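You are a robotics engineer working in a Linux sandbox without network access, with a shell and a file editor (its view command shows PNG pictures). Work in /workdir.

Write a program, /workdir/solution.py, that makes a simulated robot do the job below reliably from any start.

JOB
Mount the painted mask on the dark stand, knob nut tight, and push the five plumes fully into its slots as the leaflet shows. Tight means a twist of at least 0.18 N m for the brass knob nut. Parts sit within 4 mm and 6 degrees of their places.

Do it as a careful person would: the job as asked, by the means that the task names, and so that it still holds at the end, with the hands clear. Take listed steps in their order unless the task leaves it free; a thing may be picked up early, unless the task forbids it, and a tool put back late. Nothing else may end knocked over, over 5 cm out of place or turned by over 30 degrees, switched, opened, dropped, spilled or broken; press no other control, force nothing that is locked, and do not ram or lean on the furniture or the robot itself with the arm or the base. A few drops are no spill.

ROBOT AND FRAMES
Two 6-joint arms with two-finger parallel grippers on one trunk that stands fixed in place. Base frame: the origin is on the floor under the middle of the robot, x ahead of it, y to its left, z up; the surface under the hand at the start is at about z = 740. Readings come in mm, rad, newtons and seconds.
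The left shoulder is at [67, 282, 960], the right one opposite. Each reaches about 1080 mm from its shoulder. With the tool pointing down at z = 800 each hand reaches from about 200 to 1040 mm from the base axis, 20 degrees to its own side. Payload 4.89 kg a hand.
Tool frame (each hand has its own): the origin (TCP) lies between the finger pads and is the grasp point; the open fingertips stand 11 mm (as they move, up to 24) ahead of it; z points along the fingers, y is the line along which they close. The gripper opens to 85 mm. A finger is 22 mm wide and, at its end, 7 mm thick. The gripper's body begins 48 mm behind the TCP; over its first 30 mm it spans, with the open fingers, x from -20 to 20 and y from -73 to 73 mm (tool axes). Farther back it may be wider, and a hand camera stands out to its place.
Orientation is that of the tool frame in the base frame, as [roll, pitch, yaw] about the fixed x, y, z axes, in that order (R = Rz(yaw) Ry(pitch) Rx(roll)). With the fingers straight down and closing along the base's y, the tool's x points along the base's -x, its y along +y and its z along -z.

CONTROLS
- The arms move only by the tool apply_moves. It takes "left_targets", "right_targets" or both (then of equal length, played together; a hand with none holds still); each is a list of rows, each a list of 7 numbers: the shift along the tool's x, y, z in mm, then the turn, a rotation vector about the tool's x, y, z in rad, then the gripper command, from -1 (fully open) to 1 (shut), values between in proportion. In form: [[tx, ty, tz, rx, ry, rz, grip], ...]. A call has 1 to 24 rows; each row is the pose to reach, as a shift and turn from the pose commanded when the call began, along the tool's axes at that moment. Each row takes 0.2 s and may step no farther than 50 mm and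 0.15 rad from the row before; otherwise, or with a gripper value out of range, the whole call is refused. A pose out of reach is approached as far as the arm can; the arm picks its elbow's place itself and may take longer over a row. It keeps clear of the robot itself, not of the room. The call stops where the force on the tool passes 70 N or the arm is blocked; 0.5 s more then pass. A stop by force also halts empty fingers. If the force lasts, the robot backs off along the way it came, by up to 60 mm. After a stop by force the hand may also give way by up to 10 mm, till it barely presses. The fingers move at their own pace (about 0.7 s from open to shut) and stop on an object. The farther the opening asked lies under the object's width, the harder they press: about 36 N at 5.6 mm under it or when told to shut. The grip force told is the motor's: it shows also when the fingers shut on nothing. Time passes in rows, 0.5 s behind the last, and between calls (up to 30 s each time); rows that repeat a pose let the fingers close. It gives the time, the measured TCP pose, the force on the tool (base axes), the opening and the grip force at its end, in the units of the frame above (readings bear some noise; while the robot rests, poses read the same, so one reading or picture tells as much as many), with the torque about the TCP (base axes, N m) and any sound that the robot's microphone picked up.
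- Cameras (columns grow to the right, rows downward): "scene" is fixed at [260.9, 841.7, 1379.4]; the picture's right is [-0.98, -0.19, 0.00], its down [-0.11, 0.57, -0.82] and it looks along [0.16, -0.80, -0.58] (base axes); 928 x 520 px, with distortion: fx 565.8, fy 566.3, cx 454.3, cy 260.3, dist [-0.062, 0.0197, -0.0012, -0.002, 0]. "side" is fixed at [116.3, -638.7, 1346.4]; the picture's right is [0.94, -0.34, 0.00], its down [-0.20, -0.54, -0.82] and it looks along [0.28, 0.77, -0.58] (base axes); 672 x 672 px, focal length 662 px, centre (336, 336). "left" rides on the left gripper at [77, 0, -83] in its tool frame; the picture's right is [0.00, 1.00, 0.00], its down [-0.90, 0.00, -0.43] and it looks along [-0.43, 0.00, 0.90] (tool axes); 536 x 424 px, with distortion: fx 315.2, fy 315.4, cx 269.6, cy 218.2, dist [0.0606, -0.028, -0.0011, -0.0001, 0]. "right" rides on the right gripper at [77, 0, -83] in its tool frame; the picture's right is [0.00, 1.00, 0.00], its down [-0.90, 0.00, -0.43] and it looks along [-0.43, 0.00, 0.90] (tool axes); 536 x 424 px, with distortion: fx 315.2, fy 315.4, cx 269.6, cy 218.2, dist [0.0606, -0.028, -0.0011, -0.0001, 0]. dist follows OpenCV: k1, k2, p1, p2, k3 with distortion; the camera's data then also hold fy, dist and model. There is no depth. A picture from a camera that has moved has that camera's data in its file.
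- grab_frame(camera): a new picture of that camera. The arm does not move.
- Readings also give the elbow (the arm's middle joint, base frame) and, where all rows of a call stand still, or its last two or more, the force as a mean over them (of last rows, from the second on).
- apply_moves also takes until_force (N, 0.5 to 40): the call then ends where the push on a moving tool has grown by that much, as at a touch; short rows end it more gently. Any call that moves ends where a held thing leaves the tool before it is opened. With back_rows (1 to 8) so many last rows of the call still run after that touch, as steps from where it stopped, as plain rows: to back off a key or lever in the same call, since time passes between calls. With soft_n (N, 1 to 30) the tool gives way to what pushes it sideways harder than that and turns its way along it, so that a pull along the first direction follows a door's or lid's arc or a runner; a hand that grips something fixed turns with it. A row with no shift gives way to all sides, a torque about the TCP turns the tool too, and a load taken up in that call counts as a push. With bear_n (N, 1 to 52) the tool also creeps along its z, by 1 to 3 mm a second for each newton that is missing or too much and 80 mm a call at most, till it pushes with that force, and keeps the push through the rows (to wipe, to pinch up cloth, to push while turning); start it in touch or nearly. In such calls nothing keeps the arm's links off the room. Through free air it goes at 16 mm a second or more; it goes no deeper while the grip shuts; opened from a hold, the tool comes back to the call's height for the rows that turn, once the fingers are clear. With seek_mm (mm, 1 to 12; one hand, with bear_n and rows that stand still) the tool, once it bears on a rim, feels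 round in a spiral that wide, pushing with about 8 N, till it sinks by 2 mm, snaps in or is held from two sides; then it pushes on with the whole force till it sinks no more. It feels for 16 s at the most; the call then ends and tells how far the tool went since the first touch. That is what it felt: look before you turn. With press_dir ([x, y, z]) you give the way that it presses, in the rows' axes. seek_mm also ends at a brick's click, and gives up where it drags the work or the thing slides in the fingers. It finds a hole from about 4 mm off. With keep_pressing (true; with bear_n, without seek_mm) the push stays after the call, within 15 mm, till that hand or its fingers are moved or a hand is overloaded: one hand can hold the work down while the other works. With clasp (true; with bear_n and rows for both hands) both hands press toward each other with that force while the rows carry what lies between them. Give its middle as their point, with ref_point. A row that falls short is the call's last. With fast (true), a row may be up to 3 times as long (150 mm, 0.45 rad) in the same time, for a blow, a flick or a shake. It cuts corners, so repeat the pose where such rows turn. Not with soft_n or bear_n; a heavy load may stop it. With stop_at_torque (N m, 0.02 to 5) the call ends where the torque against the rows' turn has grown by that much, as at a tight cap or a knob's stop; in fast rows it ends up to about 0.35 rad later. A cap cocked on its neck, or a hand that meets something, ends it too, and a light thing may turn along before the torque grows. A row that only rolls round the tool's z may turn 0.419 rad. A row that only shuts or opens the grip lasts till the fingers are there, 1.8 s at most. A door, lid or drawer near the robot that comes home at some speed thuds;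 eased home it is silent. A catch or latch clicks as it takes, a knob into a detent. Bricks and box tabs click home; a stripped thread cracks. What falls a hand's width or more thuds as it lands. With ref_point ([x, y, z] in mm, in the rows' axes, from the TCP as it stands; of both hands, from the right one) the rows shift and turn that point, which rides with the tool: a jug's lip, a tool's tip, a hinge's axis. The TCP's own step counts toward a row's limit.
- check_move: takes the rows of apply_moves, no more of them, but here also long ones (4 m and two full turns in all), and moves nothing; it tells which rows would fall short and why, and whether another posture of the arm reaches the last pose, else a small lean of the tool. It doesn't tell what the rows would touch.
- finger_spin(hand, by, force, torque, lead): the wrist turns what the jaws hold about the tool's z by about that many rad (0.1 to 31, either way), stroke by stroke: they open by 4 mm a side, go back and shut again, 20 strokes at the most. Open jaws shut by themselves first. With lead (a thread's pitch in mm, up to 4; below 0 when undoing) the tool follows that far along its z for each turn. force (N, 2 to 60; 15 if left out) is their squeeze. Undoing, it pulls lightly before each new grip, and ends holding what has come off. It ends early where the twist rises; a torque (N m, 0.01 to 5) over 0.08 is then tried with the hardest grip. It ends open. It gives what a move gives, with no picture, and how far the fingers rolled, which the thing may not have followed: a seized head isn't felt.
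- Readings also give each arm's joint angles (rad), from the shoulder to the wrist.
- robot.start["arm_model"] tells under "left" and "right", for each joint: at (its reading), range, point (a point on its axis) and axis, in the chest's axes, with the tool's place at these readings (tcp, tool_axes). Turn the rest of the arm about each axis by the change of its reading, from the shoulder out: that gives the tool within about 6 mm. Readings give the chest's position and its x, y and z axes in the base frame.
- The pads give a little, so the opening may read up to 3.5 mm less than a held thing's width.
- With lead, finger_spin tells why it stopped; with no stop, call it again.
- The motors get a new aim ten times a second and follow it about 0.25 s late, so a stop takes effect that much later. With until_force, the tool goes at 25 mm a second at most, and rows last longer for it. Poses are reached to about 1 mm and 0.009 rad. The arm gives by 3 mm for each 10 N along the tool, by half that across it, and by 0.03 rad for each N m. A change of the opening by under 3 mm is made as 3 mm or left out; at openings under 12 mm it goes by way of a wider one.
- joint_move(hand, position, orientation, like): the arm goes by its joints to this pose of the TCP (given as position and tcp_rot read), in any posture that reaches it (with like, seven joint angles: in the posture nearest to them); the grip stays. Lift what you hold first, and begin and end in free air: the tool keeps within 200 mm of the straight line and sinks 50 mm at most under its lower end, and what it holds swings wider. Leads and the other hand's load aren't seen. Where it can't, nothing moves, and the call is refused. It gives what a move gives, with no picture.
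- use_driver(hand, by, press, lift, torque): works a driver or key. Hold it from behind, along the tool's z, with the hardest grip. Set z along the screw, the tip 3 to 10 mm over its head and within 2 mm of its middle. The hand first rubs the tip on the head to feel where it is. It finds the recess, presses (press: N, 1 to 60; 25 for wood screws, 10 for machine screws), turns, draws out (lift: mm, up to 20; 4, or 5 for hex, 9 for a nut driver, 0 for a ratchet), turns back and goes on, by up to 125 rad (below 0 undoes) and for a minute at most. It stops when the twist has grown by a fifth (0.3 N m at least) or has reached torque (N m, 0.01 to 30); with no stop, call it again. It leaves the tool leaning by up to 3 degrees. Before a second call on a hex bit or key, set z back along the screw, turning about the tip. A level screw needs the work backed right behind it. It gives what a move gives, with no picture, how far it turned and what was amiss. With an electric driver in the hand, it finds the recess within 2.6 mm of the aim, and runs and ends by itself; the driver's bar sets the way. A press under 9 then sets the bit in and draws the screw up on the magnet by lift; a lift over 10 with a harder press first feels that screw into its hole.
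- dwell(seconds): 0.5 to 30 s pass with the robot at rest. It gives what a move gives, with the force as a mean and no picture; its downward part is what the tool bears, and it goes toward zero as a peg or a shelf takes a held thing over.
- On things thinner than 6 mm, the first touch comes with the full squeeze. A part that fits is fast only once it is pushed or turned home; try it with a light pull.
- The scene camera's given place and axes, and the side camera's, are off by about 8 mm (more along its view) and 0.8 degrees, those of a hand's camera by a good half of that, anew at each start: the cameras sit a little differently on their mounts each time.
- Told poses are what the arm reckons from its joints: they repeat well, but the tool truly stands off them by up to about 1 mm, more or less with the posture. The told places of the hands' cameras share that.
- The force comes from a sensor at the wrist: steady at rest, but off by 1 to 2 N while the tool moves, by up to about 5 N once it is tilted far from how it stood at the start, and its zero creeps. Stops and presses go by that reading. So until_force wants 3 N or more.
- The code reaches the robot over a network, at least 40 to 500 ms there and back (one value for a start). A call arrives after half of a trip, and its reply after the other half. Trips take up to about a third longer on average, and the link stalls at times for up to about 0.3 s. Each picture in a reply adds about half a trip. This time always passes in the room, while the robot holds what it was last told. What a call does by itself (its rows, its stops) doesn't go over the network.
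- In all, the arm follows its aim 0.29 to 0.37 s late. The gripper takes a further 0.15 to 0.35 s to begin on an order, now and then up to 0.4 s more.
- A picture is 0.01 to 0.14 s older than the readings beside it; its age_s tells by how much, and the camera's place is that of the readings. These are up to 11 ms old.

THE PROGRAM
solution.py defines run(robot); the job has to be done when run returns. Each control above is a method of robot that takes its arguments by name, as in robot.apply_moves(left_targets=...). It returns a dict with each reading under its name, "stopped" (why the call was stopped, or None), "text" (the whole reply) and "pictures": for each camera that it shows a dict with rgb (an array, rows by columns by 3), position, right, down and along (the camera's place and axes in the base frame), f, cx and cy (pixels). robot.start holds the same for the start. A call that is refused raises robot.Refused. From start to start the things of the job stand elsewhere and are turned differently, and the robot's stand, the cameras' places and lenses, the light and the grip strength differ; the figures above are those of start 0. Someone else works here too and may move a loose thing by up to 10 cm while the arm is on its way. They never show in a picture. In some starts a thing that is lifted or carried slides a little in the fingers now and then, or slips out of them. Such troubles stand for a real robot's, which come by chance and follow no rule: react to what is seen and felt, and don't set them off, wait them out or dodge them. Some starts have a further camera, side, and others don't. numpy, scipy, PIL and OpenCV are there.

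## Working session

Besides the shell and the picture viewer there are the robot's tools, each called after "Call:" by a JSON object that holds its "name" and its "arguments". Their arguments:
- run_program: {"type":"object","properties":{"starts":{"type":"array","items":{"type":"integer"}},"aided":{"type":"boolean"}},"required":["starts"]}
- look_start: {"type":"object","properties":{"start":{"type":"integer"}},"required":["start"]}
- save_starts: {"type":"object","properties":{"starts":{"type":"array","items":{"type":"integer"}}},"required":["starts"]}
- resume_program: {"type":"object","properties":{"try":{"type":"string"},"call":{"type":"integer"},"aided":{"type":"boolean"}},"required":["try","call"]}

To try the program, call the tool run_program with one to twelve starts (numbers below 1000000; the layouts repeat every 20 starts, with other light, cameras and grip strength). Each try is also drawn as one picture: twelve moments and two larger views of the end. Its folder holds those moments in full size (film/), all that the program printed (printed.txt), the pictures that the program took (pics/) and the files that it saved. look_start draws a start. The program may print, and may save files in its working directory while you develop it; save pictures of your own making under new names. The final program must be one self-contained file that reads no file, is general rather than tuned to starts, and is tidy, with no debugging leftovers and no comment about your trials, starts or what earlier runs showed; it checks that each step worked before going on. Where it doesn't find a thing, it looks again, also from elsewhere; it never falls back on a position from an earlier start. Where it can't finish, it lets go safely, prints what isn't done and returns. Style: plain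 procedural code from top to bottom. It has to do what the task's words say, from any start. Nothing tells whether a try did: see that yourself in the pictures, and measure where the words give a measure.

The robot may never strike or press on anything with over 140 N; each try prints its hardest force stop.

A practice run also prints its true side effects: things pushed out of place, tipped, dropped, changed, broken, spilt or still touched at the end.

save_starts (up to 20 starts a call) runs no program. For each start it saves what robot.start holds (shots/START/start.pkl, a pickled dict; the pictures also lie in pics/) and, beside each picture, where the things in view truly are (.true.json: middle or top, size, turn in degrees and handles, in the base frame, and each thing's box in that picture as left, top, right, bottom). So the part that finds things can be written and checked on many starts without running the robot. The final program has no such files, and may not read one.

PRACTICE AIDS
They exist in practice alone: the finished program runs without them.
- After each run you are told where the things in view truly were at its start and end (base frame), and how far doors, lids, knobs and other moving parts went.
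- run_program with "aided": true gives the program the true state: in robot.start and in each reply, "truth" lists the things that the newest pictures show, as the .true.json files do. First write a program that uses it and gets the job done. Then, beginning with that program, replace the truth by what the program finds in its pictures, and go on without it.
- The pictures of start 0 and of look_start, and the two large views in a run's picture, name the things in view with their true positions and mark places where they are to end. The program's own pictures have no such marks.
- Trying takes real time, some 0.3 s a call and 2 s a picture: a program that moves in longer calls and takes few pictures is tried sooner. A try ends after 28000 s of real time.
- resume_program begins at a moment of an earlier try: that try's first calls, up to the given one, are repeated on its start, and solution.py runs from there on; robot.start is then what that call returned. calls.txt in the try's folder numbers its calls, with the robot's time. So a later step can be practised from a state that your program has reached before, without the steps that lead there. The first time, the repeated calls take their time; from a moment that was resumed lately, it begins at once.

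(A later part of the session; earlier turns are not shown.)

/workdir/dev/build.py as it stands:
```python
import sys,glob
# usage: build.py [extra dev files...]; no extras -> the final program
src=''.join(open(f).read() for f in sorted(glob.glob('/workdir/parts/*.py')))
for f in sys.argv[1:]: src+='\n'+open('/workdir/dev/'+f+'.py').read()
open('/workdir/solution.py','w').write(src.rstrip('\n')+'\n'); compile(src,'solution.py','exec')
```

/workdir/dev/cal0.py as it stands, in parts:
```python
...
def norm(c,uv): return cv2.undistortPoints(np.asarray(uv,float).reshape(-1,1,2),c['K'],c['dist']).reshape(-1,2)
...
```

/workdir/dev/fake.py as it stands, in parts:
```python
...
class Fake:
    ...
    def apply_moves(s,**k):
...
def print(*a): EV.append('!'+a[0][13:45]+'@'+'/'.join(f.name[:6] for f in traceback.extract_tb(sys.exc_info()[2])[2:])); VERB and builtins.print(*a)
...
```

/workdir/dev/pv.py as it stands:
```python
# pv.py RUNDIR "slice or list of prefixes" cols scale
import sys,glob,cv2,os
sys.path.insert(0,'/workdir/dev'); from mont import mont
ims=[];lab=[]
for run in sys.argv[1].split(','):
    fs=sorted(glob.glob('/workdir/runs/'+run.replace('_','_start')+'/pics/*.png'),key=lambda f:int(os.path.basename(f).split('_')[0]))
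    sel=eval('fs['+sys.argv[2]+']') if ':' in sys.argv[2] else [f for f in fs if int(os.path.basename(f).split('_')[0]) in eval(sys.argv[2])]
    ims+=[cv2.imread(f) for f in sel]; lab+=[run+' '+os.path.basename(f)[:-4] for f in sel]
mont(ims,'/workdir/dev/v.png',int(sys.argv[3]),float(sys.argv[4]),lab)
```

Call:
{"name": "run_program", "arguments": {"starts": [140,141,144,147,149,151,155,157,158,159]}}

```text
start 140: the program ran to its end; ended at 1353 s after 577 calls; force stops 0; side effects: none; picture: runs/028_start140/film.png
truly, at the start (base frame, mm): dark mask stand middle [439.0, 160.0, 821.0], turned -90.0 degrees; painted festival mask middle [402.0, 395.0, 818.0], turned -90.0 degrees; yellow plume middle [291.0, 66.0, 754.0], turned -4.0 degrees; pink plume middle [308.0, -277.0, 744.0], turned 93.0 degrees; purple plume middle [339.0, 63.0, 753.0], turned -84.0 degrees; pink plume middle [326.0, 141.0, 753.0], turned -123.0 degrees; yellow plume middle [343.0, -134.0, 754.0], turned -3.0 degrees; brass knob nut middle [359.0, 261.0, 758.0], turned -2.0 degrees; plume holder middle [395.0, -95.0, 762.0], turned -90.0 degrees; pale mask rest middle [417.0, 395.0, 801.0], turned -90.0 degrees; plume leaflet middle [727.0, 164.0, 873.0], turned -92.0 degrees
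truly, at the end (base frame, mm): dark mask stand middle [496.0, 83.0, 821.0], turned -89.0 degrees; painted festival mask middle [464.0, 84.0, 850.0], turned -91.0 degrees; yellow plume middle [451.0, 146.0, 906.0], turned 90.0 degrees; pink plume middle [449.0, 48.0, 931.0], turned -92.0 degrees; purple plume middle [449.0, 84.0, 944.0], turned -91.0 degrees; pink plume middle [450.0, 120.0, 931.0], turned 89.0 degrees; yellow plume middle [449.0, 22.0, 906.0], turned -91.0 degrees; brass knob nut middle [496.0, 83.0, 890.0], turned 7.0 degrees; purple ribbon reel middle [415.0, -600.0, 748.0], turned -90.0 degrees; pale mask rest middle [417.0, 395.0, 801.0], turned -90.0 degrees; blue gem packet middle [320.0, -595.0, 748.0], turned -84.0 degrees
Trouble: the stand is not where it was.
Trouble: the nut slipped out of the fingers.

start 141: the program ran to its end; ended at 1238 s after 517 calls; force stops 0; side effects: none; picture: runs/028_start141/film.png
truly, at the start (base frame, mm): dark mask stand middle [482.0, 130.0, 821.0], turned 50.0 degrees; painted festival mask middle [484.0, 371.0, 818.0], turned -88.0 degrees; yellow plume middle [345.0, 84.0, 750.0], turned 61.0 degrees; pink plume middle [577.0, 20.0, 753.0], turned -29.0 degrees; purple plume middle [554.0, 73.0, 753.0], turned -29.0 degrees; pink plume middle [579.0, -127.0, 753.0], turned 151.0 degrees; yellow plume middle [429.0, -141.0, 754.0], turned -31.0 degrees; brass knob nut middle [347.0, 256.0, 758.0], turned 57.0 degrees; plume leaflet middle [807.0, 222.0, 873.0], turned -95.0 degrees; plume holder middle [496.0, -119.0, 762.0], turned -88.0 degrees; pale mask rest middle [500.0, 372.0, 801.0], turned -88.0 degrees; plume project board middle [495.0, 136.0, 744.0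], turned -88.0 degrees
truly, at the end (base frame, mm): dark mask stand middle [483.0, 131.0, 821.0], turned 50.0 degrees; painted festival mask middle [459.0, 151.0, 850.0], turned -130.0 degrees; yellow plume middle [488.0, 208.0, 906.0], turned -130.0 degrees; pink plume middle [471.0, 189.0, 931.0], turned 50.0 degrees; purple plume middle [448.0, 161.0, 944.0], turned 50.0 degrees; pink plume middle [424.0, 133.0, 931.0], turned -131.0 degrees; yellow plume middle [407.0, 113.0, 906.0], turned 48.0 degrees; brass knob nut middle [483.0, 131.0, 890.0], turned 18.0 degrees; blue gem packet middle [420.0, -595.0, 748.0], turned -84.0 degrees; purple ribbon reel middle [515.0, -600.0, 748.0], turned -90.0 degrees; pale mask rest middle [501.0, 372.0, 801.0], turned -88.0 degrees

start 144: the program ran to its end; ended at 1240 s after 504 calls; force stops 0; side effects: none; picture: runs/028_start144/film.png
truly, at the start (base frame, mm): dark mask stand middle [484.0, 185.0, 821.0], turned -88.0 degrees; painted festival mask middle [438.0, 419.0, 818.0], turned -88.0 degrees; yellow plume middle [345.0, 156.0, 754.0], turned -6.0 degrees; pink plume middle [397.0, 77.0, 753.0], turned -74.0 degrees; purple plume middle [320.0, 54.0, 753.0], turned -122.0 degrees; pink plume middle [345.0, 137.0, 754.0], turned -75.0 degrees; yellow plume middle [403.0, -271.0, 745.0], turned 30.0 degrees; brass knob nut middle [315.0, 320.0, 758.0], turned 148.0 degrees; pale mask rest middle [454.0, 419.0, 801.0], turned -88.0 degrees; plume holder middle [448.0, -71.0, 762.0], turned -88.0 degrees; plume leaflet middle [765.0, 96.0, 873.0], turned -88.0 degrees
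truly, at the end (base frame, mm): dark mask stand middle [484.0, 187.0, 821.0], turned -86.0 degrees; painted festival mask middle [453.0, 186.0, 850.0], turned -88.0 degrees; yellow plume middle [437.0, 248.0, 906.0], turned -88.0 degrees; pink plume middle [439.0, 150.0, 931.0], turned -90.0 degrees; purple plume middle [438.0, 185.0, 944.0], turned -88.0 degrees; pink plume middle [437.0, 222.0, 931.0], turned 91.0 degrees; yellow plume middle [440.0, 123.0, 906.0], turned 91.0 degrees; brass knob nut middle [484.0, 187.0, 890.0], turned -111.0 degrees; purple ribbon reel middle [465.0, -550.0, 748.0], turned -90.0 degrees; blue gem packet middle [370.0, -545.0, 748.0], turned -84.0 degrees; pale mask rest middle [455.0, 420.0, 801.0], turned -88.0 degrees

start 147: the program ran to its end; ended at 1457 s after 558 calls; force stops 0; side effects: none; picture: runs/028_start147/film.png
truly, at the start (base frame, mm): dark mask stand middle [429.0, 60.0, 821.0], turned -92.0 degrees; painted festival mask middle [399.0, 296.0, 818.0], turned -92.0 degrees; yellow plume middle [322.0, 36.0, 754.0], turned 45.0 degrees; pink plume middle [299.0, -232.0, 753.0], turned 36.0 degrees; purple plume middle [378.0, -404.0, 744.0], turned 58.0 degrees; pink plume middle [336.0, -16.0, 753.0], turned -114.0 degrees; yellow plume middle [245.0, -21.0, 752.0], turned -129.0 degrees; brass knob nut middle [340.0, 373.0, 758.0], turned -8.0 degrees; plume leaflet middle [714.0, 108.0, 873.0], turned -86.0 degrees; pale mask rest middle [414.0, 296.0, 801.0], turned -92.0 degrees; plume project board middle [394.0, 61.0, 744.0], turned -92.0 degrees; plume holder middle [377.0, -193.0, 762.0], turned -92.0 degrees
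truly, at the end (base frame, mm): dark mask stand middle [430.0, 62.0, 821.0], turned -91.0 degrees; painted festival mask middle [399.0, 63.0, 850.0], turned -92.0 degrees; yellow plume middle [382.0, 1.0, 906.0], turned 89.0 degrees; pink plume middle [383.0, 28.0, 931.0], turned -92.0 degrees; purple plume middle [384.0, 63.0, 944.0], turned 88.0 degrees; pink plume middle [385.0, 100.0, 931.0], turned -92.0 degrees; yellow plume middle [386.0, 126.0, 906.0], turned -91.0 degrees; brass knob nut middle [430.0, 62.0, 890.0], turned 1.0 degrees; purple ribbon reel middle [415.0, -700.0, 748.0], turned -90.0 degrees; blue gem packet middle [320.0, -695.0, 748.0], turned -84.0 degrees; pale mask rest middle [415.0, 297.0, 801.0], turned -92.0 degrees

start 149: the program ran to its end; ended at 1544 s after 647 calls; force stops 0; side effects: none; picture: runs/028_start149/film.png
truly, at the start (base frame, mm): dark mask stand middle [289.0, 160.0, 821.0], turned -68.0 degrees; painted festival mask middle [386.0, 400.0, 818.0], turned -91.0 degrees; yellow plume middle [317.0, -191.0, 753.0], turned 1.0 degrees; pink plume middle [316.0, -72.0, 754.0], turned -168.0 degrees; purple plume middle [501.0, -266.0, 744.0], turned 90.0 degrees; pink plume middle [404.0, 125.0, 753.0], turned -24.0 degrees; yellow plume middle [303.0, -95.0, 754.0], turned -180.0 degrees; brass knob nut middle [291.0, 441.0, 758.0], turned -16.0 degrees; plume leaflet middle [690.0, 85.0, 873.0], turned -90.0 degrees; plume project board middle [384.0, 165.0, 744.0], turned -91.0 degrees; plume holder middle [371.0, -90.0, 762.0], turned -91.0 degrees; purple ribbon reel middle [415.0, -600.0, 748.0], turned -90.0 degrees
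truly, at the end (base frame, mm): dark mask stand middle [288.0, 163.0, 821.0], turned -65.0 degrees; painted festival mask middle [274.0, 192.0, 850.0], turned -155.0 degrees; yellow plume middle [212.0, 179.0, 906.0], turned 24.0 degrees; pink plume middle [236.0, 190.0, 931.0], turned -156.0 degrees; purple plume middle [268.0, 205.0, 944.0], turned -155.0 degrees; pink plume middle [301.0, 221.0, 931.0], turned -156.0 degrees; yellow plume middle [325.0, 231.0, 906.0], turned -157.0 degrees; brass knob nut middle [288.0, 163.0, 890.0], turned 12.0 degrees; purple ribbon reel middle [415.0, -600.0, 748.0], turned -90.0 degrees; pale mask rest middle [402.0, 401.0, 801.0], turned -91.0 degrees; blue gem packet middle [320.0, -595.0, 748.0], turned -84.0 degrees
Trouble: the yellow plume 2 does not look as it should.
Trouble: the fingers met something on their way to the pink plume 2.
Trouble: the fingers met something on their way to the pink plume 2.
Trouble: the yellow plume 2 slipped out of the fingers.

start 151: the program ran to its end; ended at 1693 s after 690 calls; force stops 0; side effects: none; picture: runs/028_start151/film.png
truly, at the start (base frame, mm): dark mask stand middle [403.0, 147.0, 821.0], turned 168.0 degrees; painted festival mask middle [462.0, 332.0, 818.0], turned -91.0 degrees; yellow plume middle [342.0, 78.0, 757.0], turned -97.0 degrees; pink plume middle [401.0, -19.0, 753.0], turned -179.0 degrees; purple plume middle [351.0, 13.0, 753.0], turned -29.0 degrees; pink plume middle [389.0, -237.0, 753.0], turned -4.0 degrees; yellow plume middle [358.0, -97.0, 754.0], turned -138.0 degrees; brass knob nut middle [324.0, 256.0, 758.0], turned 89.0 degrees; pale mask rest middle [478.0, 332.0, 801.0], turned -91.0 degrees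; plume holder middle [444.0, -157.0, 762.0], turned -91.0 degrees; plume project board middle [459.0, 97.0, 744.0], turned -91.0 degrees; plume leaflet middle [785.0, 101.0, 873.0], turned -93.0 degrees
truly, at the end (base frame, mm): dark mask stand middle [404.0, 148.0, 821.0], turned 169.0 degrees; painted festival mask middle [373.0, 155.0, 850.0], turned -103.0 degrees; yellow plume middle [344.0, 98.0, 906.0], turned -104.0 degrees; pink plume middle [367.0, 194.0, 931.0], turned 76.0 degrees; purple plume middle [358.0, 158.0, 944.0], turned 76.0 degrees; pink plume middle [350.0, 124.0, 931.0], turned -103.0 degrees; yellow plume middle [374.0, 220.0, 906.0], turned -102.0 degrees; brass knob nut middle [404.0, 148.0, 890.0], turned 86.0 degrees; purple ribbon reel middle [465.0, -650.0, 748.0], turned -90.0 degrees; blue gem packet middle [370.0, -645.0, 748.0], turned -84.0 degrees; pale mask rest middle [478.0, 333.0, 801.0], turned -91.0 degrees

start 155: the program ran to its end; ended at 1395 s after 525 calls; force stops 0; side effects: none; picture: runs/028_start155/film.png
truly, at the start (base frame, mm): dark mask stand middle [286.0, 146.0, 821.0], turned 75.0 degrees; painted festival mask middle [403.0, 375.0, 818.0], turned -90.0 degrees; yellow plume middle [356.0, -322.0, 745.0], turned -37.0 degrees; pink plume middle [368.0, -66.0, 776.0], turned 123.0 degrees; purple plume middle [295.0, -212.0, 753.0], turned 2.0 degrees; pink plume middle [336.0, -220.0, 753.0], turned -168.0 degrees; yellow plume middle [355.0, -257.0, 765.0], turned -52.0 degrees; brass knob nut middle [439.0, 163.0, 758.0], turned -97.0 degrees; plume leaflet middle [731.0, 84.0, 873.0], turned -89.0 degrees; purple ribbon reel middle [415.0, -600.0, 748.0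], turned -90.0 degrees; plume project board middle [405.0, 140.0, 744.0], turned -90.0 degrees; plume holder middle [395.0, -115.0, 762.0], turned -90.0 degrees; blue gem packet middle [320.0, -595.0, 748.0], turned -84.0 degrees
truly, at the end (base frame, mm): dark mask stand middle [287.0, 148.0, 821.0], turned 75.0 degrees; painted festival mask middle [257.0, 156.0, 850.0], turned -105.0 degrees; yellow plume middle [226.0, 100.0, 906.0], turned 74.0 degrees; pink plume middle [252.0, 195.0, 931.0], turned -106.0 degrees; purple plume middle [242.0, 160.0, 944.0], turned 75.0 degrees; pink plume middle [232.0, 125.0, 931.0], turned 75.0 degrees; yellow plume middle [259.0, 221.0, 906.0], turned -105.0 degrees; brass knob nut middle [287.0, 148.0, 890.0], turned -108.0 degrees; purple ribbon reel middle [415.0, -600.0, 748.0], turned -90.0 degrees; blue gem packet middle [320.0, -595.0, 748.0], turned -84.0 degrees; pale mask rest middle [420.0, 377.0, 801.0], turned -90.0 degrees

start 157: the program ran to its end; ended at 1403 s after 595 calls; force stops 0; side effects: none; picture: runs/028_start157/film.png
truly, at the start (base frame, mm): dark mask stand middle [402.0, 54.0, 821.0], turned 57.0 degrees; painted festival mask middle [408.0, 317.0, 818.0], turned -91.0 degrees; yellow plume middle [399.0, -303.0, 769.0], turned 6.0 degrees; pink plume middle [299.0, -223.0, 753.0], turned -164.0 degrees; purple plume middle [299.0, -124.0, 763.0], turned -43.0 degrees; pink plume middle [289.0, -73.0, 753.0], turned -61.0 degrees; yellow plume middle [229.0, 4.0, 748.0], turned -168.0 degrees; brass knob nut middle [255.0, 132.0, 758.0], turned 133.0 degrees; plume leaflet middle [731.0, 134.0, 873.0], turned -97.0 degrees; pale mask rest middle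 [423.0, 317.0, 801.0], turned -91.0 degrees; plume project board middle [404.0, 82.0, 744.0], turned -91.0 degrees; plume holder middle [389.0, -172.0, 762.0], turned -91.0 degrees; purple ribbon reel middle [415.0, -650.0, 748.0], turned -90.0 degrees
truly, at the end (base frame, mm): dark mask stand middle [404.0, 55.0, 821.0], turned 57.0 degrees; painted festival mask middle [378.0, 73.0, 850.0], turned -124.0 degrees; yellow plume middle [330.0, 30.0, 906.0], turned 56.0 degrees; pink plume middle [345.0, 52.0, 931.0], turned 55.0 degrees; purple plume middle [365.0, 81.0, 944.0], turned -124.0 degrees; pink plume middle [386.0, 111.0, 931.0], turned 55.0 degrees; yellow plume middle [400.0, 133.0, 906.0], turned 57.0 degrees; brass knob nut middle [404.0, 55.0, 890.0], turned 109.0 degrees; purple ribbon reel middle [415.0, -650.0, 748.0], turned -90.0 degrees; blue gem packet middle [320.0, -645.0, 748.0], turned -84.0 degrees; pale mask rest middle [424.0, 317.0, 801.0], turned -91.0 degrees
Trouble: the fingers find no room round the yellow plume 1.
Trouble: the fingers find no room round the yellow plume 1.

start 158: the program ran to its end; ended at 1210 s after 476 calls; force stops 0; side effects: none; picture: runs/028_start158/film.png
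truly, at the start (base frame, mm): dark mask stand middle [300.0, 182.0, 821.0], turned -35.0 degrees; painted festival mask middle [399.0, 430.0, 818.0], turned -91.0 degrees; yellow plume middle [403.0, 290.0, 754.0], turned 0.0 degrees; pink plume middle [436.0, 66.0, 753.0], turned -178.0 degrees; purple plume middle [500.0, -144.0, 753.0], turned 97.0 degrees; pink plume middle [348.0, 113.0, 753.0], turned -35.0 degrees; yellow plume middle [256.0, 25.0, 753.0], turned -65.0 degrees; brass knob nut middle [248.0, 365.0, 758.0], turned -17.0 degrees; plume leaflet middle [711.0, 119.0, 873.0], turned -96.0 degrees; plume holder middle [384.0, -60.0, 762.0], turned -91.0 degrees; pale mask rest middle [414.0, 430.0, 801.0], turned -91.0 degrees; plume project board middle [397.0, 195.0, 744.0], turned -91.0 degrees
truly, at the end (base frame, mm): dark mask stand middle [301.0, 185.0, 821.0], turned -34.0 degrees; painted festival mask middle [275.0, 203.0, 850.0], turned -125.0 degrees; yellow plume middle [299.0, 262.0, 906.0], turned -125.0 degrees; pink plume middle [242.0, 182.0, 931.0], turned -125.0 degrees; purple plume middle [263.0, 211.0, 944.0], turned -125.0 degrees; pink plume middle [284.0, 241.0, 931.0], turned -126.0 degrees; yellow plume middle [227.0, 160.0, 906.0], turned 56.0 degrees; brass knob nut middle [301.0, 185.0, 890.0], turned 43.0 degrees; purple ribbon reel middle [415.0, -550.0, 748.0], turned -90.0 degrees; pale mask rest middle [416.0, 431.0, 801.0], turned -91.0 degrees; blue gem packet middle [320.0, -545.0, 748.0], turned -84.0 degrees

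start 159: the program ran to its end; ended at 1577 s after 615 calls; force stops 0; side effects: none; picture: runs/028_start159/film.png
truly, at the start (base frame, mm): dark mask stand middle [687.0, 169.0, 821.0], turned -91.0 degrees; painted festival mask middle [655.0, 404.0, 818.0], turned -91.0 degrees; yellow plume middle [546.0, -221.0, 751.0], turned -22.0 degrees; pink plume middle [508.0, 65.0, 753.0], turned 164.0 degrees; purple plume middle [558.0, 97.0, 753.0], turned -166.0 degrees; pink plume middle [589.0, -50.0, 763.0], turned 93.0 degrees; yellow plume middle [532.0, 175.0, 754.0], turned -41.0 degrees; brass knob nut middle [594.0, 175.0, 758.0], turned 70.0 degrees; plume holder middle [637.0, -85.0, 762.0], turned -91.0 degrees; pale mask rest middle [670.0, 404.0, 801.0], turned -91.0 degrees; plume project board middle [652.0, 169.0, 744.0], turned -91.0 degrees; plume leaflet middle [954.0, 213.0, 873.0], turned -89.0 degrees
truly, at the end (base frame, mm): dark mask stand middle [688.0, 171.0, 821.0], turned -91.0 degrees; painted festival mask middle [656.0, 172.0, 850.0], turned -92.0 degrees; yellow plume middle [640.0, 110.0, 906.0], turned 88.0 degrees; pink plume middle [643.0, 209.0, 931.0], turned -92.0 degrees; purple plume middle [642.0, 172.0, 944.0], turned 87.0 degrees; pink plume middle [640.0, 136.0, 931.0], turned 88.0 degrees; yellow plume middle [644.0, 235.0, 906.0], turned -92.0 degrees; brass knob nut middle [688.0, 171.0, 890.0], turned 4.0 degrees; blue gem packet middle [570.0, -545.0, 748.0], turned -84.0 degrees; pale mask rest middle [671.0, 405.0, 801.0], turned -91.0 degrees
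Trouble: the mask slipped out of the fingers.
Trouble: the nut slipped out of the fingers.
```

View /workdir/runs/028_start140/film.png

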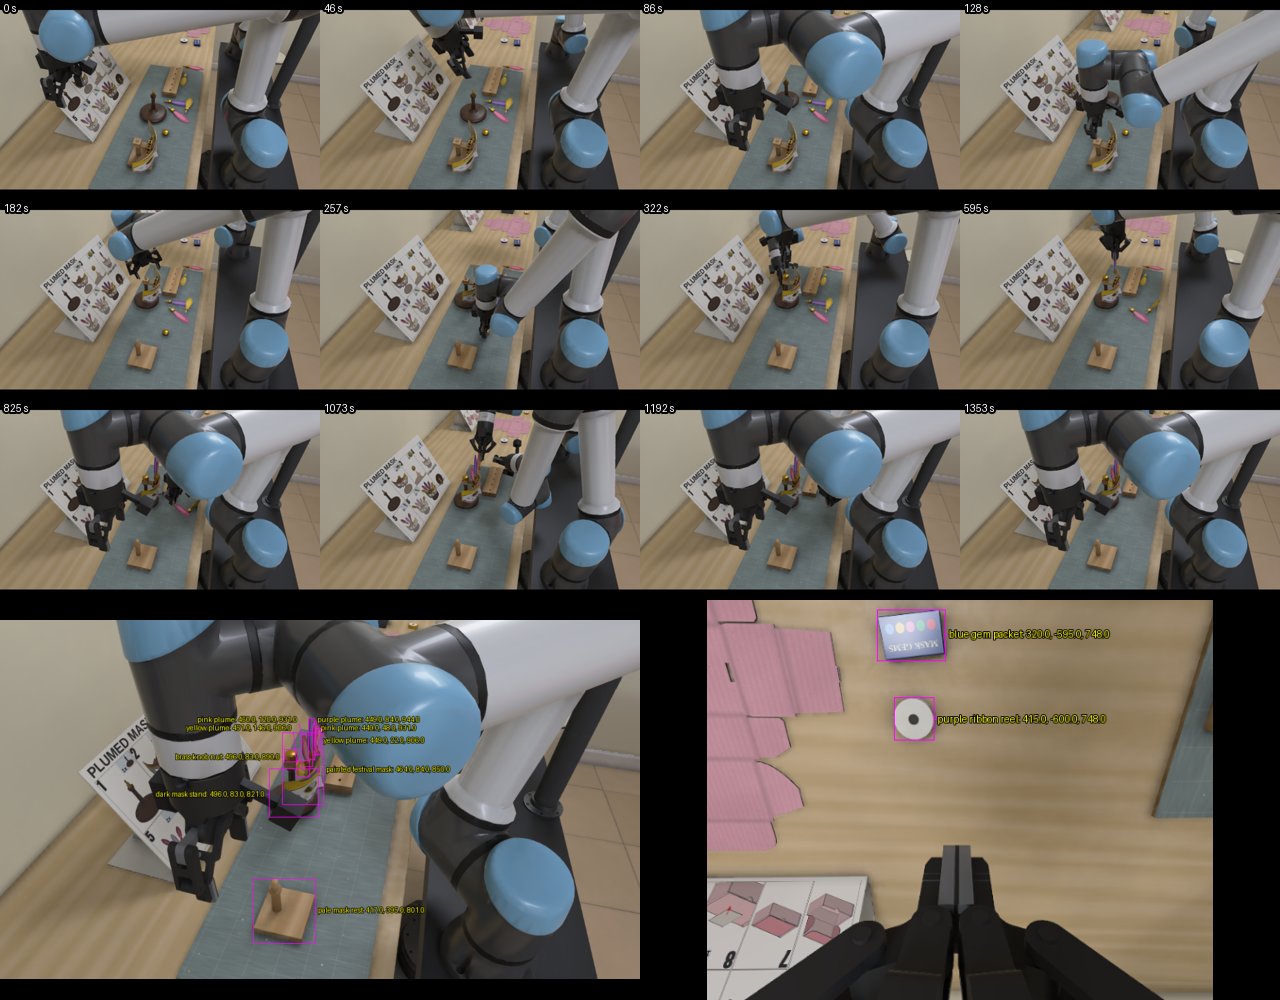

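View /workdir/runs/028_start149/film.png

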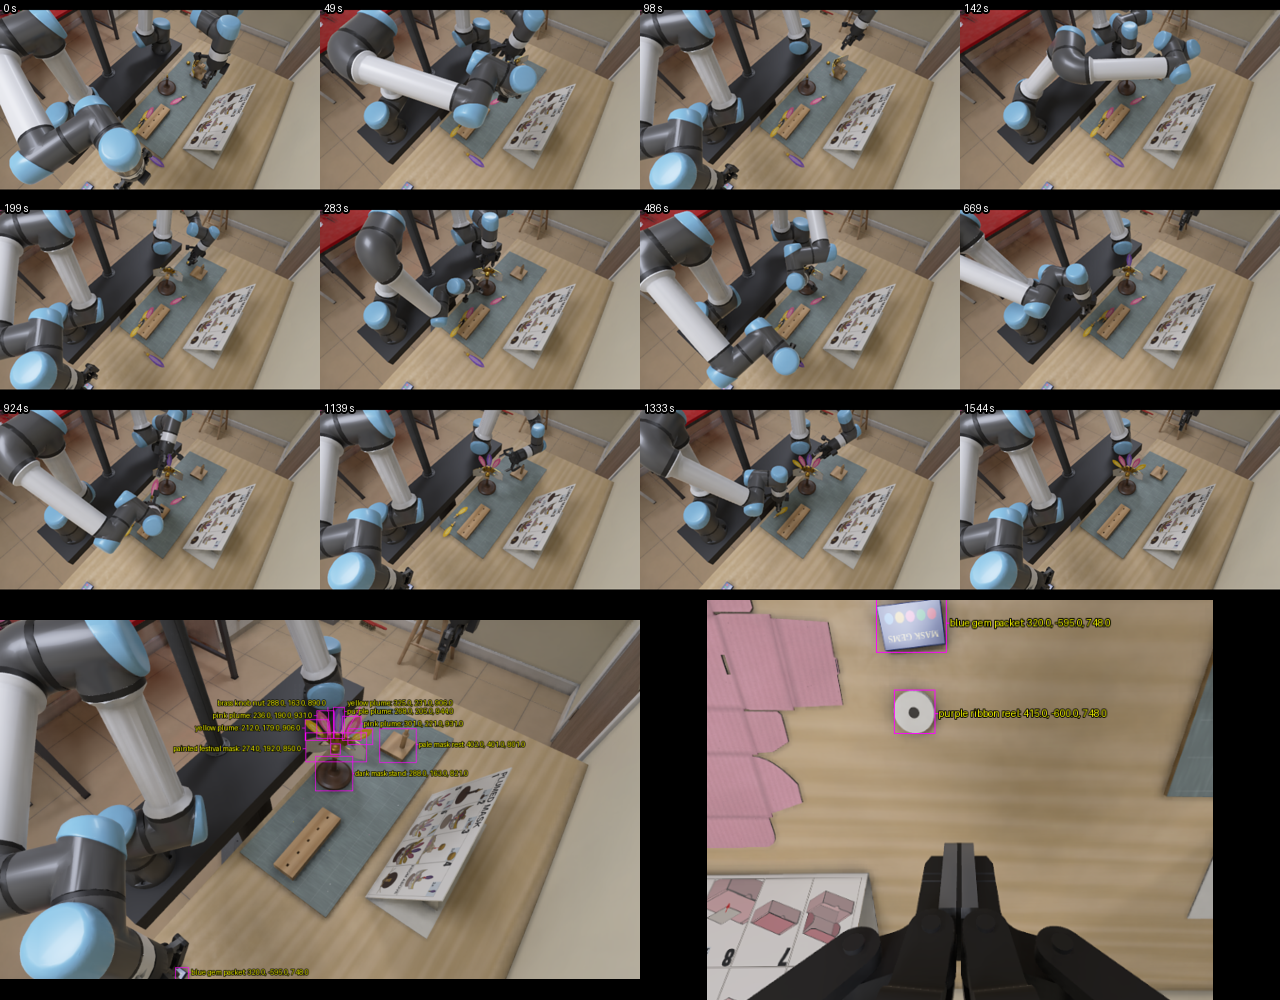

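```bash
cd /workdir; ls runs/028_start140 | head; head -30 runs/028_start140/calls.txt; grep -n "finger_spin" runs/028_start*/calls.txt | head -60
```

```text
calls.txt
film
film.png
pics
printed.txt
solution.py
1 2.0 s apply_moves
2 2.1 s grab_frame
3 4.0 s apply_moves
4 4.2 s grab_frame
5 5.9 s apply_moves
6 6.0 s grab_frame
7 7.5 s apply_moves
8 7.6 s grab_frame
9 16.9 s apply_moves
10 18.7 s apply_moves
11 18.8 s grab_frame
12 20.7 s apply_moves
13 20.9 s grab_frame
14 22.5 s apply_moves
15 22.6 s grab_frame
16 24.7 s apply_moves
17 24.8 s grab_frame
18 35.9 s apply_moves
19 36.1 s grab_frame
20 38.8 s apply_moves
21 39.0 s grab_frame
22 41.1 s apply_moves
23 41.2 s grab_frame
24 44.2 s apply_moves
25 44.3 s grab_frame
26 46.1 s apply_moves
27 46.2 s grab_frame
28 48.4 s apply_moves
29 48.5 s grab_frame
30 51.9 s apply_moves
runs/028_start140/calls.txt:160:160 394.6 s finger_spin
runs/028_start140/calls.txt:162:162 459.4 s finger_spin
runs/028_start140/calls.txt:164:164 506.4 s finger_spin
runs/028_start141/calls.txt:124:124 317.8 s finger_spin
runs/028_start141/calls.txt:126:126 383.1 s finger_spin
runs/028_start141/calls.txt:128:128 419.7 s finger_spin
runs/028_start144/calls.txt:130:130 354.7 s finger_spin
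runs/028_start144/calls.txt:132:132 419.6 s finger_spin
runs/028_start144/calls.txt:134:134 455.8 s finger_spin
runs/028_start147/calls.txt:127:127 345.5 s finger_spin
runs/028_start147/calls.txt:129:129 410.7 s finger_spin
runs/028_start147/calls.txt:131:131 481.3 s finger_spin
runs/028_start149/calls.txt:131:131 358.9 s finger_spin
runs/028_start149/calls.txt:133:133 422.5 s finger_spin
runs/028_start149/calls.txt:135:135 459.4 s finger_spin
runs/028_start151/calls.txt:129:129 347.5 s finger_spin
runs/028_start151/calls.txt:131:131 413.9 s finger_spin
runs/028_start151/calls.txt:133:133 458.1 s finger_spin
runs/028_start155/calls.txt:131:131 379.7 s finger_spin
runs/028_start155/calls.txt:133:133 445.5 s finger_spin
runs/028_start155/calls.txt:135:135 483.2 s finger_spin
runs/028_start157/calls.txt:134:134 323.6 s finger_spin
runs/028_start157/calls.txt:136:136 388.1 s finger_spin
runs/028_start157/calls.txt:138:138 424.1 s finger_spin
runs/028_start158/calls.txt:122:122 338.2 s finger_spin
runs/028_start158/calls.txt:124:124 403.6 s finger_spin
runs/028_start158/calls.txt:126:126 443.1 s finger_spin
runs/028_start159/calls.txt:192:192 502.8 s finger_spin
runs/028_start159/calls.txt:194:194 570.1 s finger_spin
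runs/028_start159/calls.txt:196:196 607.0 s finger_spin
```

```bash
cd /workdir && cat > dev/endchk.py <<'E'
import numpy as np
D={
140:"496 83 821 -89|464 84 850 -91|451 146 906 90|449 48 931 -92|449 84 944 -91|450 120 931 89|449 22 906 -91|496 83 890 7",
141:"483 131 821 50|459 151 850 -130|488 208 906 -130|471 189 931 50|448 161 944 50|424 133 931 -131|407 113 906 48|483 131 890 18",
144:"484 187 821 -86|453 186 850 -88|437 248 906 -88|439 150 931 -90|438 185 944 -88|437 222 931 91|440 123 906 91|484 187 890 0",
147:"430 62 821 -91|399 63 850 -92|382 1 906 89|383 28 931 -92|384 63 944 88|385 100 931 -92|386 126 906 -91|430 62 890 1",
149:"288 163 821 -65|274 192 850 -155|212 179 906 24|236 190 931 -156|268 205 944 -155|301 221 931 -156|325 231 906 -157|288 163 890 12",
151:"404 148 821 169|373 155 850 -103|344 98 906 -104|367 194 931 76|358 158 944 76|350 124 931 -103|374 220 906 -102|404 148 890 86",
155:"287 148 821 75|257 156 850 -105|226 100 906 74|252 195 931 -106|242 160 944 75|232 125 931 75|259 221 906 -105|287 148 890 0",
157:"404 55 821 57|378 73 850 -124|330 30 906 56|345 52 931 55|365 81 944 -124|386 111 931 55|400 133 906 57|404 55 890 0",
158:"301 185 821 -34|275 203 850 -125|299 262 906 -125|242 182 931 -125|263 211 944 -125|284 241 931 -126|227 160 906 56|301 185 890 0",
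159:"688 171 821 -91|656 172 850 -92|640 110 906 88|643 209 931 -92|642 172 944 87|640 136 931 88|644 235 906 -92|688 171 890 4"}
L={0:120,22:108,44:94}
for s,t in D.items():
    a=np.array([[float(v) for v in r.split()] for r in t.split('|')])
    st,m=a[0],a[1]; h=np.radians(m[3]+90); R=np.array([[np.cos(h),np.sin(h)],[-np.sin(h),np.cos(h)]])
    errs=[]
    for p,ang in zip(a[2:7],(44,22,0,22,44)):
        xy=R@(p[:2]-st[:2]); r=52.5+(L[ang]-20)/2
        want=np.array([-47,r*np.sin(np.radians(ang)),749+112-20.5+r*np.cos(np.radians(ang))])
        errs.append(np.linalg.norm(np.r_[xy[0],abs(xy[1]),p[2]]-want))
    print(s,'mask turn off',(m[3]-st[3]+45)%90-45,'nut off',np.linalg.norm(a[7,:2]-st[:2]),'plume mm',np.round(errs,1),'plume deg',((a[2:7,3]-m[3]+90)%180-90))
E
python3 dev/endchk.py; python3 dev/pv.py 028_140,028_141,028_144,028_147,028_149,028_151,028_155,028_157,028_158,028_159 "-2:-1" 4 0.7
```

```text
140 mask turn off -2.0 nut off 0.0 plume mm [1.4 1.2 1.  1.1 1.6] plume deg [ 1. -1.  0.  0.  0.]
141 mask turn off 0.0 nut off 0.0 plume mm [1.7 1.3 1.4 1.2 1.3] plume deg [ 0.  0.  0. -1. -2.]
144 mask turn off -2.0 nut off 0.0 plume mm [2.5 1.5 1.4 1.7 1.4] plume deg [ 0. -2.  0. -1. -1.]
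147 mask turn off -1.0 nut off 0.0 plume mm [1.7 1.7 1.5 1.3 1.4] plume deg [1. 0. 0. 0. 1.]
149 mask turn off 0.0 nut off 0.0 plume mm [1.2 1.2 1.2 1.  1.5] plume deg [-1. -1.  0. -1. -2.]
151 mask turn off -2.0 nut off 0.0 plume mm [1.1 1.2 1.2 1.2 2.3] plume deg [-1. -1. -1.  0.  1.]
155 mask turn off 0.0 nut off 0.0 plume mm [1.2 1.5 1.1 1.1 1.9] plume deg [-1. -1.  0.  0.  0.]
157 mask turn off -1.0 nut off 0.0 plume mm [1.2 1.2 1.  1.3 1.1] plume deg [ 0. -1.  0. -1.  1.]
158 mask turn off -1.0 nut off 0.0 plume mm [1.7 1.1 1.5 1.4 1.5] plume deg [ 0.  0.  0. -1.  1.]
159 mask turn off -1.0 nut off 0.0 plume mm [1.7 1.3 1.5 1.2 1.4] plume deg [ 0.  0. -1.  0.  0.]
```

View /workdir/dev/v.png

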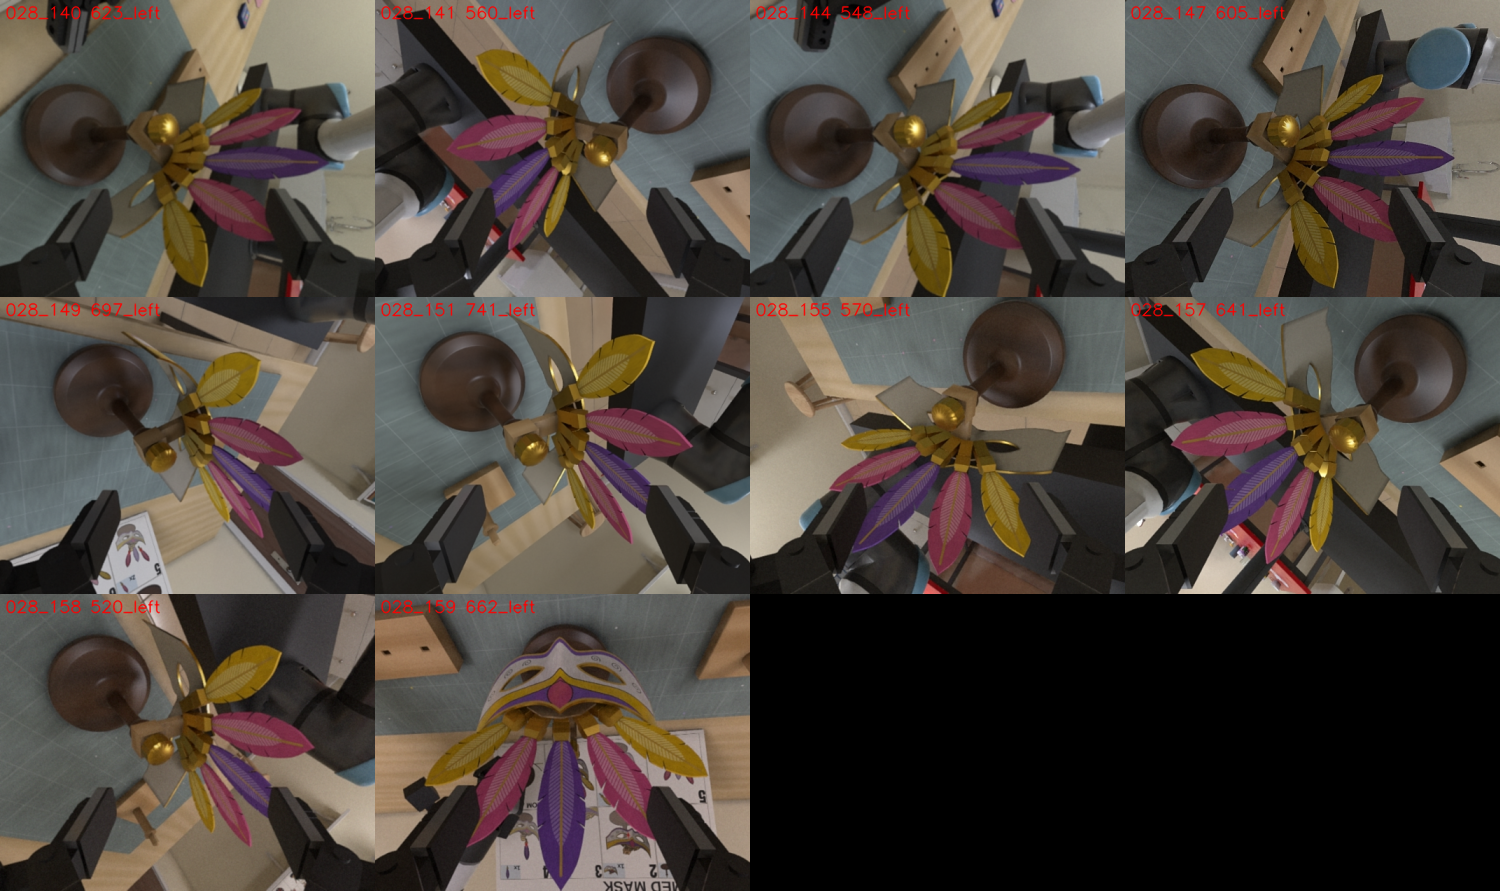

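```bash
cd /workdir && cat > solution.py <<'E'
import numpy as np
def run(robot):
    s = robot.start
    print("last spin:", s["stopped"])
    hand = max(("left", "right"), key=lambda h: s[h + "_width"])
    r = robot.apply_moves(**{hand + "_targets": [[0, 0, 0, 0, 0, 0, 1]] * 6})
    print("shut", r[hand + "_width"], r[hand + "_wrist_torque"])
    for k in range(12):
        r = robot.apply_moves(**{hand + "_targets": [[0, 0, 0, 0, 0, 0.012, 1]] * 3})
        print(k, r[hand + "_tcp_rot"], r[hand + "_wrist_torque"])
        if abs(r[hand + "_wrist_torque"][2]) > 0.21:
            break
    robot.apply_moves(**{hand + "_targets": [[0, 0, 0, 0, 0, 0, -0.1]] * 4})
E
sed -n 122,134p runs/028_start141/calls.txt
```

```text
122 247.1 s apply_moves
123 250.5 s apply_moves
124 317.8 s finger_spin
125 318.8 s apply_moves
126 383.1 s finger_spin
127 384.0 s apply_moves
128 419.7 s finger_spin
129 420.9 s apply_moves
130 423.8 s apply_moves
131 425.1 s apply_moves
132 427.1 s apply_moves
133 430.9 s apply_moves
134 433.4 s apply_moves
```

Call:
{"name": "resume_program", "arguments": {"try": "028_start141", "call": 128}}

```text
start 141: the program ran to its end; ended at 427 s after 4 calls; force stops 0; side effects: pl stand is still touched; picture: runs/029_start141/film.png
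truly, at the start (base frame, mm): dark mask stand middle [482.0, 130.0, 821.0], turned 50.0 degrees; painted festival mask middle [484.0, 371.0, 818.0], turned -88.0 degrees; yellow plume middle [345.0, 84.0, 750.0], turned 61.0 degrees; pink plume middle [577.0, 20.0, 753.0], turned -29.0 degrees; purple plume middle [554.0, 73.0, 753.0], turned -29.0 degrees; pink plume middle [579.0, -127.0, 753.0], turned 151.0 degrees; yellow plume middle [429.0, -141.0, 754.0], turned -31.0 degrees; brass knob nut middle [347.0, 256.0, 758.0], turned 57.0 degrees; plume leaflet middle [807.0, 222.0, 873.0], turned -95.0 degrees; plume holder middle [496.0, -119.0, 762.0], turned -88.0 degrees; pale mask rest middle [500.0, 372.0, 801.0], turned -88.0 degrees; plume project board middle [495.0, 136.0, 744.0], turned -88.0 degrees
truly, at the end (base frame, mm): dark mask stand middle [483.0, 131.0, 821.0], turned 50.0 degrees; painted festival mask middle [459.0, 151.0, 850.0], turned -130.0 degrees; yellow plume middle [346.0, 85.0, 750.0], turned 61.0 degrees; pink plume middle [578.0, 21.0, 753.0], turned -29.0 degrees; purple plume middle [555.0, 74.0, 753.0], turned -29.0 degrees; pink plume middle [580.0, -126.0, 753.0], turned 151.0 degrees; yellow plume middle [430.0, -140.0, 753.0], turned -31.0 degrees; brass knob nut middle [483.0, 131.0, 890.0], turned 17.0 degrees; plume project board middle [497.0, 137.0, 744.0], turned -88.0 degrees; plume holder middle [497.0, -118.0, 762.0], turned -88.0 degrees; pale mask rest middle [501.0, 372.0, 801.0], turned -88.0 degrees; plume leaflet middle [807.0, 222.0, 873.0], turned -95.0 degrees
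last spin: the twist at the wrist rose to the torque asked for
shut 28.1 [0.1, -0.01, 0.04]
0 [-3.14, 0.016, 2.84] [-0.28, 0.04, 0.12]
1 [-3.138, 0.012, 2.827] [-0.13, 0.04, 0.23]
```

```bash
cd /workdir && cp solution.py dev/probe_nut.py && cp data/solution_028.py solution.py && md5sum solution.py runs/028_start141/solution.py
```

```text
62a062eb002194b39f92dd4d60085850  solution.py
62a062eb002194b39f92dd4d60085850  runs/028_start141/solution.py
```

```bash
cd /workdir && printf 'def run(robot):\n    print("last spin:", robot.start["stopped"])\n    robot.dwell(seconds=1)\n' > solution.py
```

```text
(no output)
```

Call:
{"name": "resume_program", "arguments": {"try": "028_start141", "call": 128}}

```text
start 141: the program ran to its end; ended at 421 s after 1 calls; force stops 0; side effects: pl stand is still touched; picture: runs/030_start141/film.png
truly, at the start (base frame, mm): dark mask stand middle [482.0, 130.0, 821.0], turned 50.0 degrees; painted festival mask middle [484.0, 371.0, 818.0], turned -88.0 degrees; yellow plume middle [345.0, 84.0, 750.0], turned 61.0 degrees; pink plume middle [577.0, 20.0, 753.0], turned -29.0 degrees; purple plume middle [554.0, 73.0, 753.0], turned -29.0 degrees; pink plume middle [579.0, -127.0, 753.0], turned 151.0 degrees; yellow plume middle [429.0, -141.0, 754.0], turned -31.0 degrees; brass knob nut middle [347.0, 256.0, 758.0], turned 57.0 degrees; plume leaflet middle [807.0, 222.0, 873.0], turned -95.0 degrees; plume holder middle [496.0, -119.0, 762.0], turned -88.0 degrees; pale mask rest middle [500.0, 372.0, 801.0], turned -88.0 degrees; plume project board middle [495.0, 136.0, 744.0], turned -88.0 degrees
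truly, at the end (base frame, mm): dark mask stand middle [483.0, 131.0, 821.0], turned 50.0 degrees; painted festival mask middle [459.0, 151.0, 850.0], turned -130.0 degrees; yellow plume middle [346.0, 85.0, 750.0], turned 61.0 degrees; pink plume middle [578.0, 21.0, 753.0], turned -29.0 degrees; purple plume middle [555.0, 74.0, 753.0], turned -29.0 degrees; yellow plume middle [430.0, -140.0, 753.0], turned -31.0 degrees; brass knob nut middle [483.0, 131.0, 890.0], turned 17.0 degrees; plume project board middle [497.0, 137.0, 744.0], turned -88.0 degrees; plume holder middle [497.0, -118.0, 762.0], turned -88.0 degrees; pale mask rest middle [501.0, 372.0, 801.0], turned -88.0 degrees; plume leaflet middle [807.0, 222.0, 873.0], turned -95.0 degrees
last spin: the twist at the wrist rose to the torque asked for
```

Call:
{"name": "resume_program", "arguments": {"try": "028_start147", "call": 131}}

```text
start 147: the program ran to its end; ended at 483 s after 1 calls; force stops 0; side effects: pl stand is still touched; picture: runs/031_start147/film.png
truly, at the start (base frame, mm): dark mask stand middle [429.0, 60.0, 821.0], turned -92.0 degrees; painted festival mask middle [399.0, 296.0, 818.0], turned -92.0 degrees; yellow plume middle [322.0, 36.0, 754.0], turned 45.0 degrees; pink plume middle [299.0, -232.0, 753.0], turned 36.0 degrees; purple plume middle [378.0, -404.0, 744.0], turned 58.0 degrees; pink plume middle [336.0, -16.0, 753.0], turned -114.0 degrees; yellow plume middle [245.0, -21.0, 752.0], turned -129.0 degrees; brass knob nut middle [340.0, 373.0, 758.0], turned -8.0 degrees; plume leaflet middle [714.0, 108.0, 873.0], turned -86.0 degrees; pale mask rest middle [414.0, 296.0, 801.0], turned -92.0 degrees; plume project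 board middle [394.0, 61.0, 744.0], turned -92.0 degrees; plume holder middle [377.0, -193.0, 762.0], turned -92.0 degrees
truly, at the end (base frame, mm): dark mask stand middle [430.0, 62.0, 821.0], turned -91.0 degrees; painted festival mask middle [398.0, 63.0, 850.0], turned -93.0 degrees; yellow plume middle [323.0, 37.0, 753.0], turned 45.0 degrees; pink plume middle [300.0, -232.0, 753.0], turned 36.0 degrees; purple plume middle [378.0, -404.0, 744.0], turned 58.0 degrees; pink plume middle [337.0, -15.0, 753.0], turned -114.0 degrees; yellow plume middle [245.0, -20.0, 752.0], turned -129.0 degrees; brass knob nut middle [430.0, 62.0, 890.0], turned 1.0 degrees; plume project board middle [394.0, 62.0, 744.0], turned -92.0 degrees; plume holder middle [377.0, -192.0, 762.0], turned -92.0 degrees; plume leaflet middle [714.0, 108.0, 873.0], turned -86.0 degrees; pale mask rest middle [415.0, 297.0, 801.0], turned -92.0 degrees
last spin: the twist at the wrist rose to the torque asked for
```

```bash
cd /workdir && cp data/solution_028.py solution.py && md5sum solution.py
```

```text
62a062eb002194b39f92dd4d60085850  solution.py
```

```bash
cd /workdir && cat dev/res.py | head -40; ls shots | head -30; tail -3 runs/028_start141/calls.txt
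```

```text
# res.py RUN CALL STEPS [extra dev file] : builds a practice program that goes on from a logged moment for so many steps
import sys,pickle,base64,os
run,call,steps=sys.argv[1].replace('_','_start'),int(sys.argv[2]),int(sys.argv[3])
S=pickle.load(open(f'/workdir/runs/{run}/snap.pkl','rb'))[call]
open('/workdir/dev/_res.py','w').write(f'''
import base64 as _64
_wake=wake_up; _todo=still_to_do; _N=[]
def wake_up(robot):
    _wake(robot); s,t=_pk.loads(_64.b64decode({base64.b64encode(pickle.dumps(S))!r})); state.update(s); things.update(t); note(robot.start); _Spy.calls={call}; _N.append(len(_todo()))
def still_to_do():
    t=_todo(); return t if len(t)>_N[0]-{steps} else []
''')
os.system('python3 /workdir/dev/build.py hook _res '+' '.join(sys.argv[4:]))
0
1
10
11
12
13
14
15
16
17
18
19
2
3
4
5
6
7
8
9
515 1230.1 s grab_frame
516 1234.9 s apply_moves
517 1238.1 s apply_moves
```

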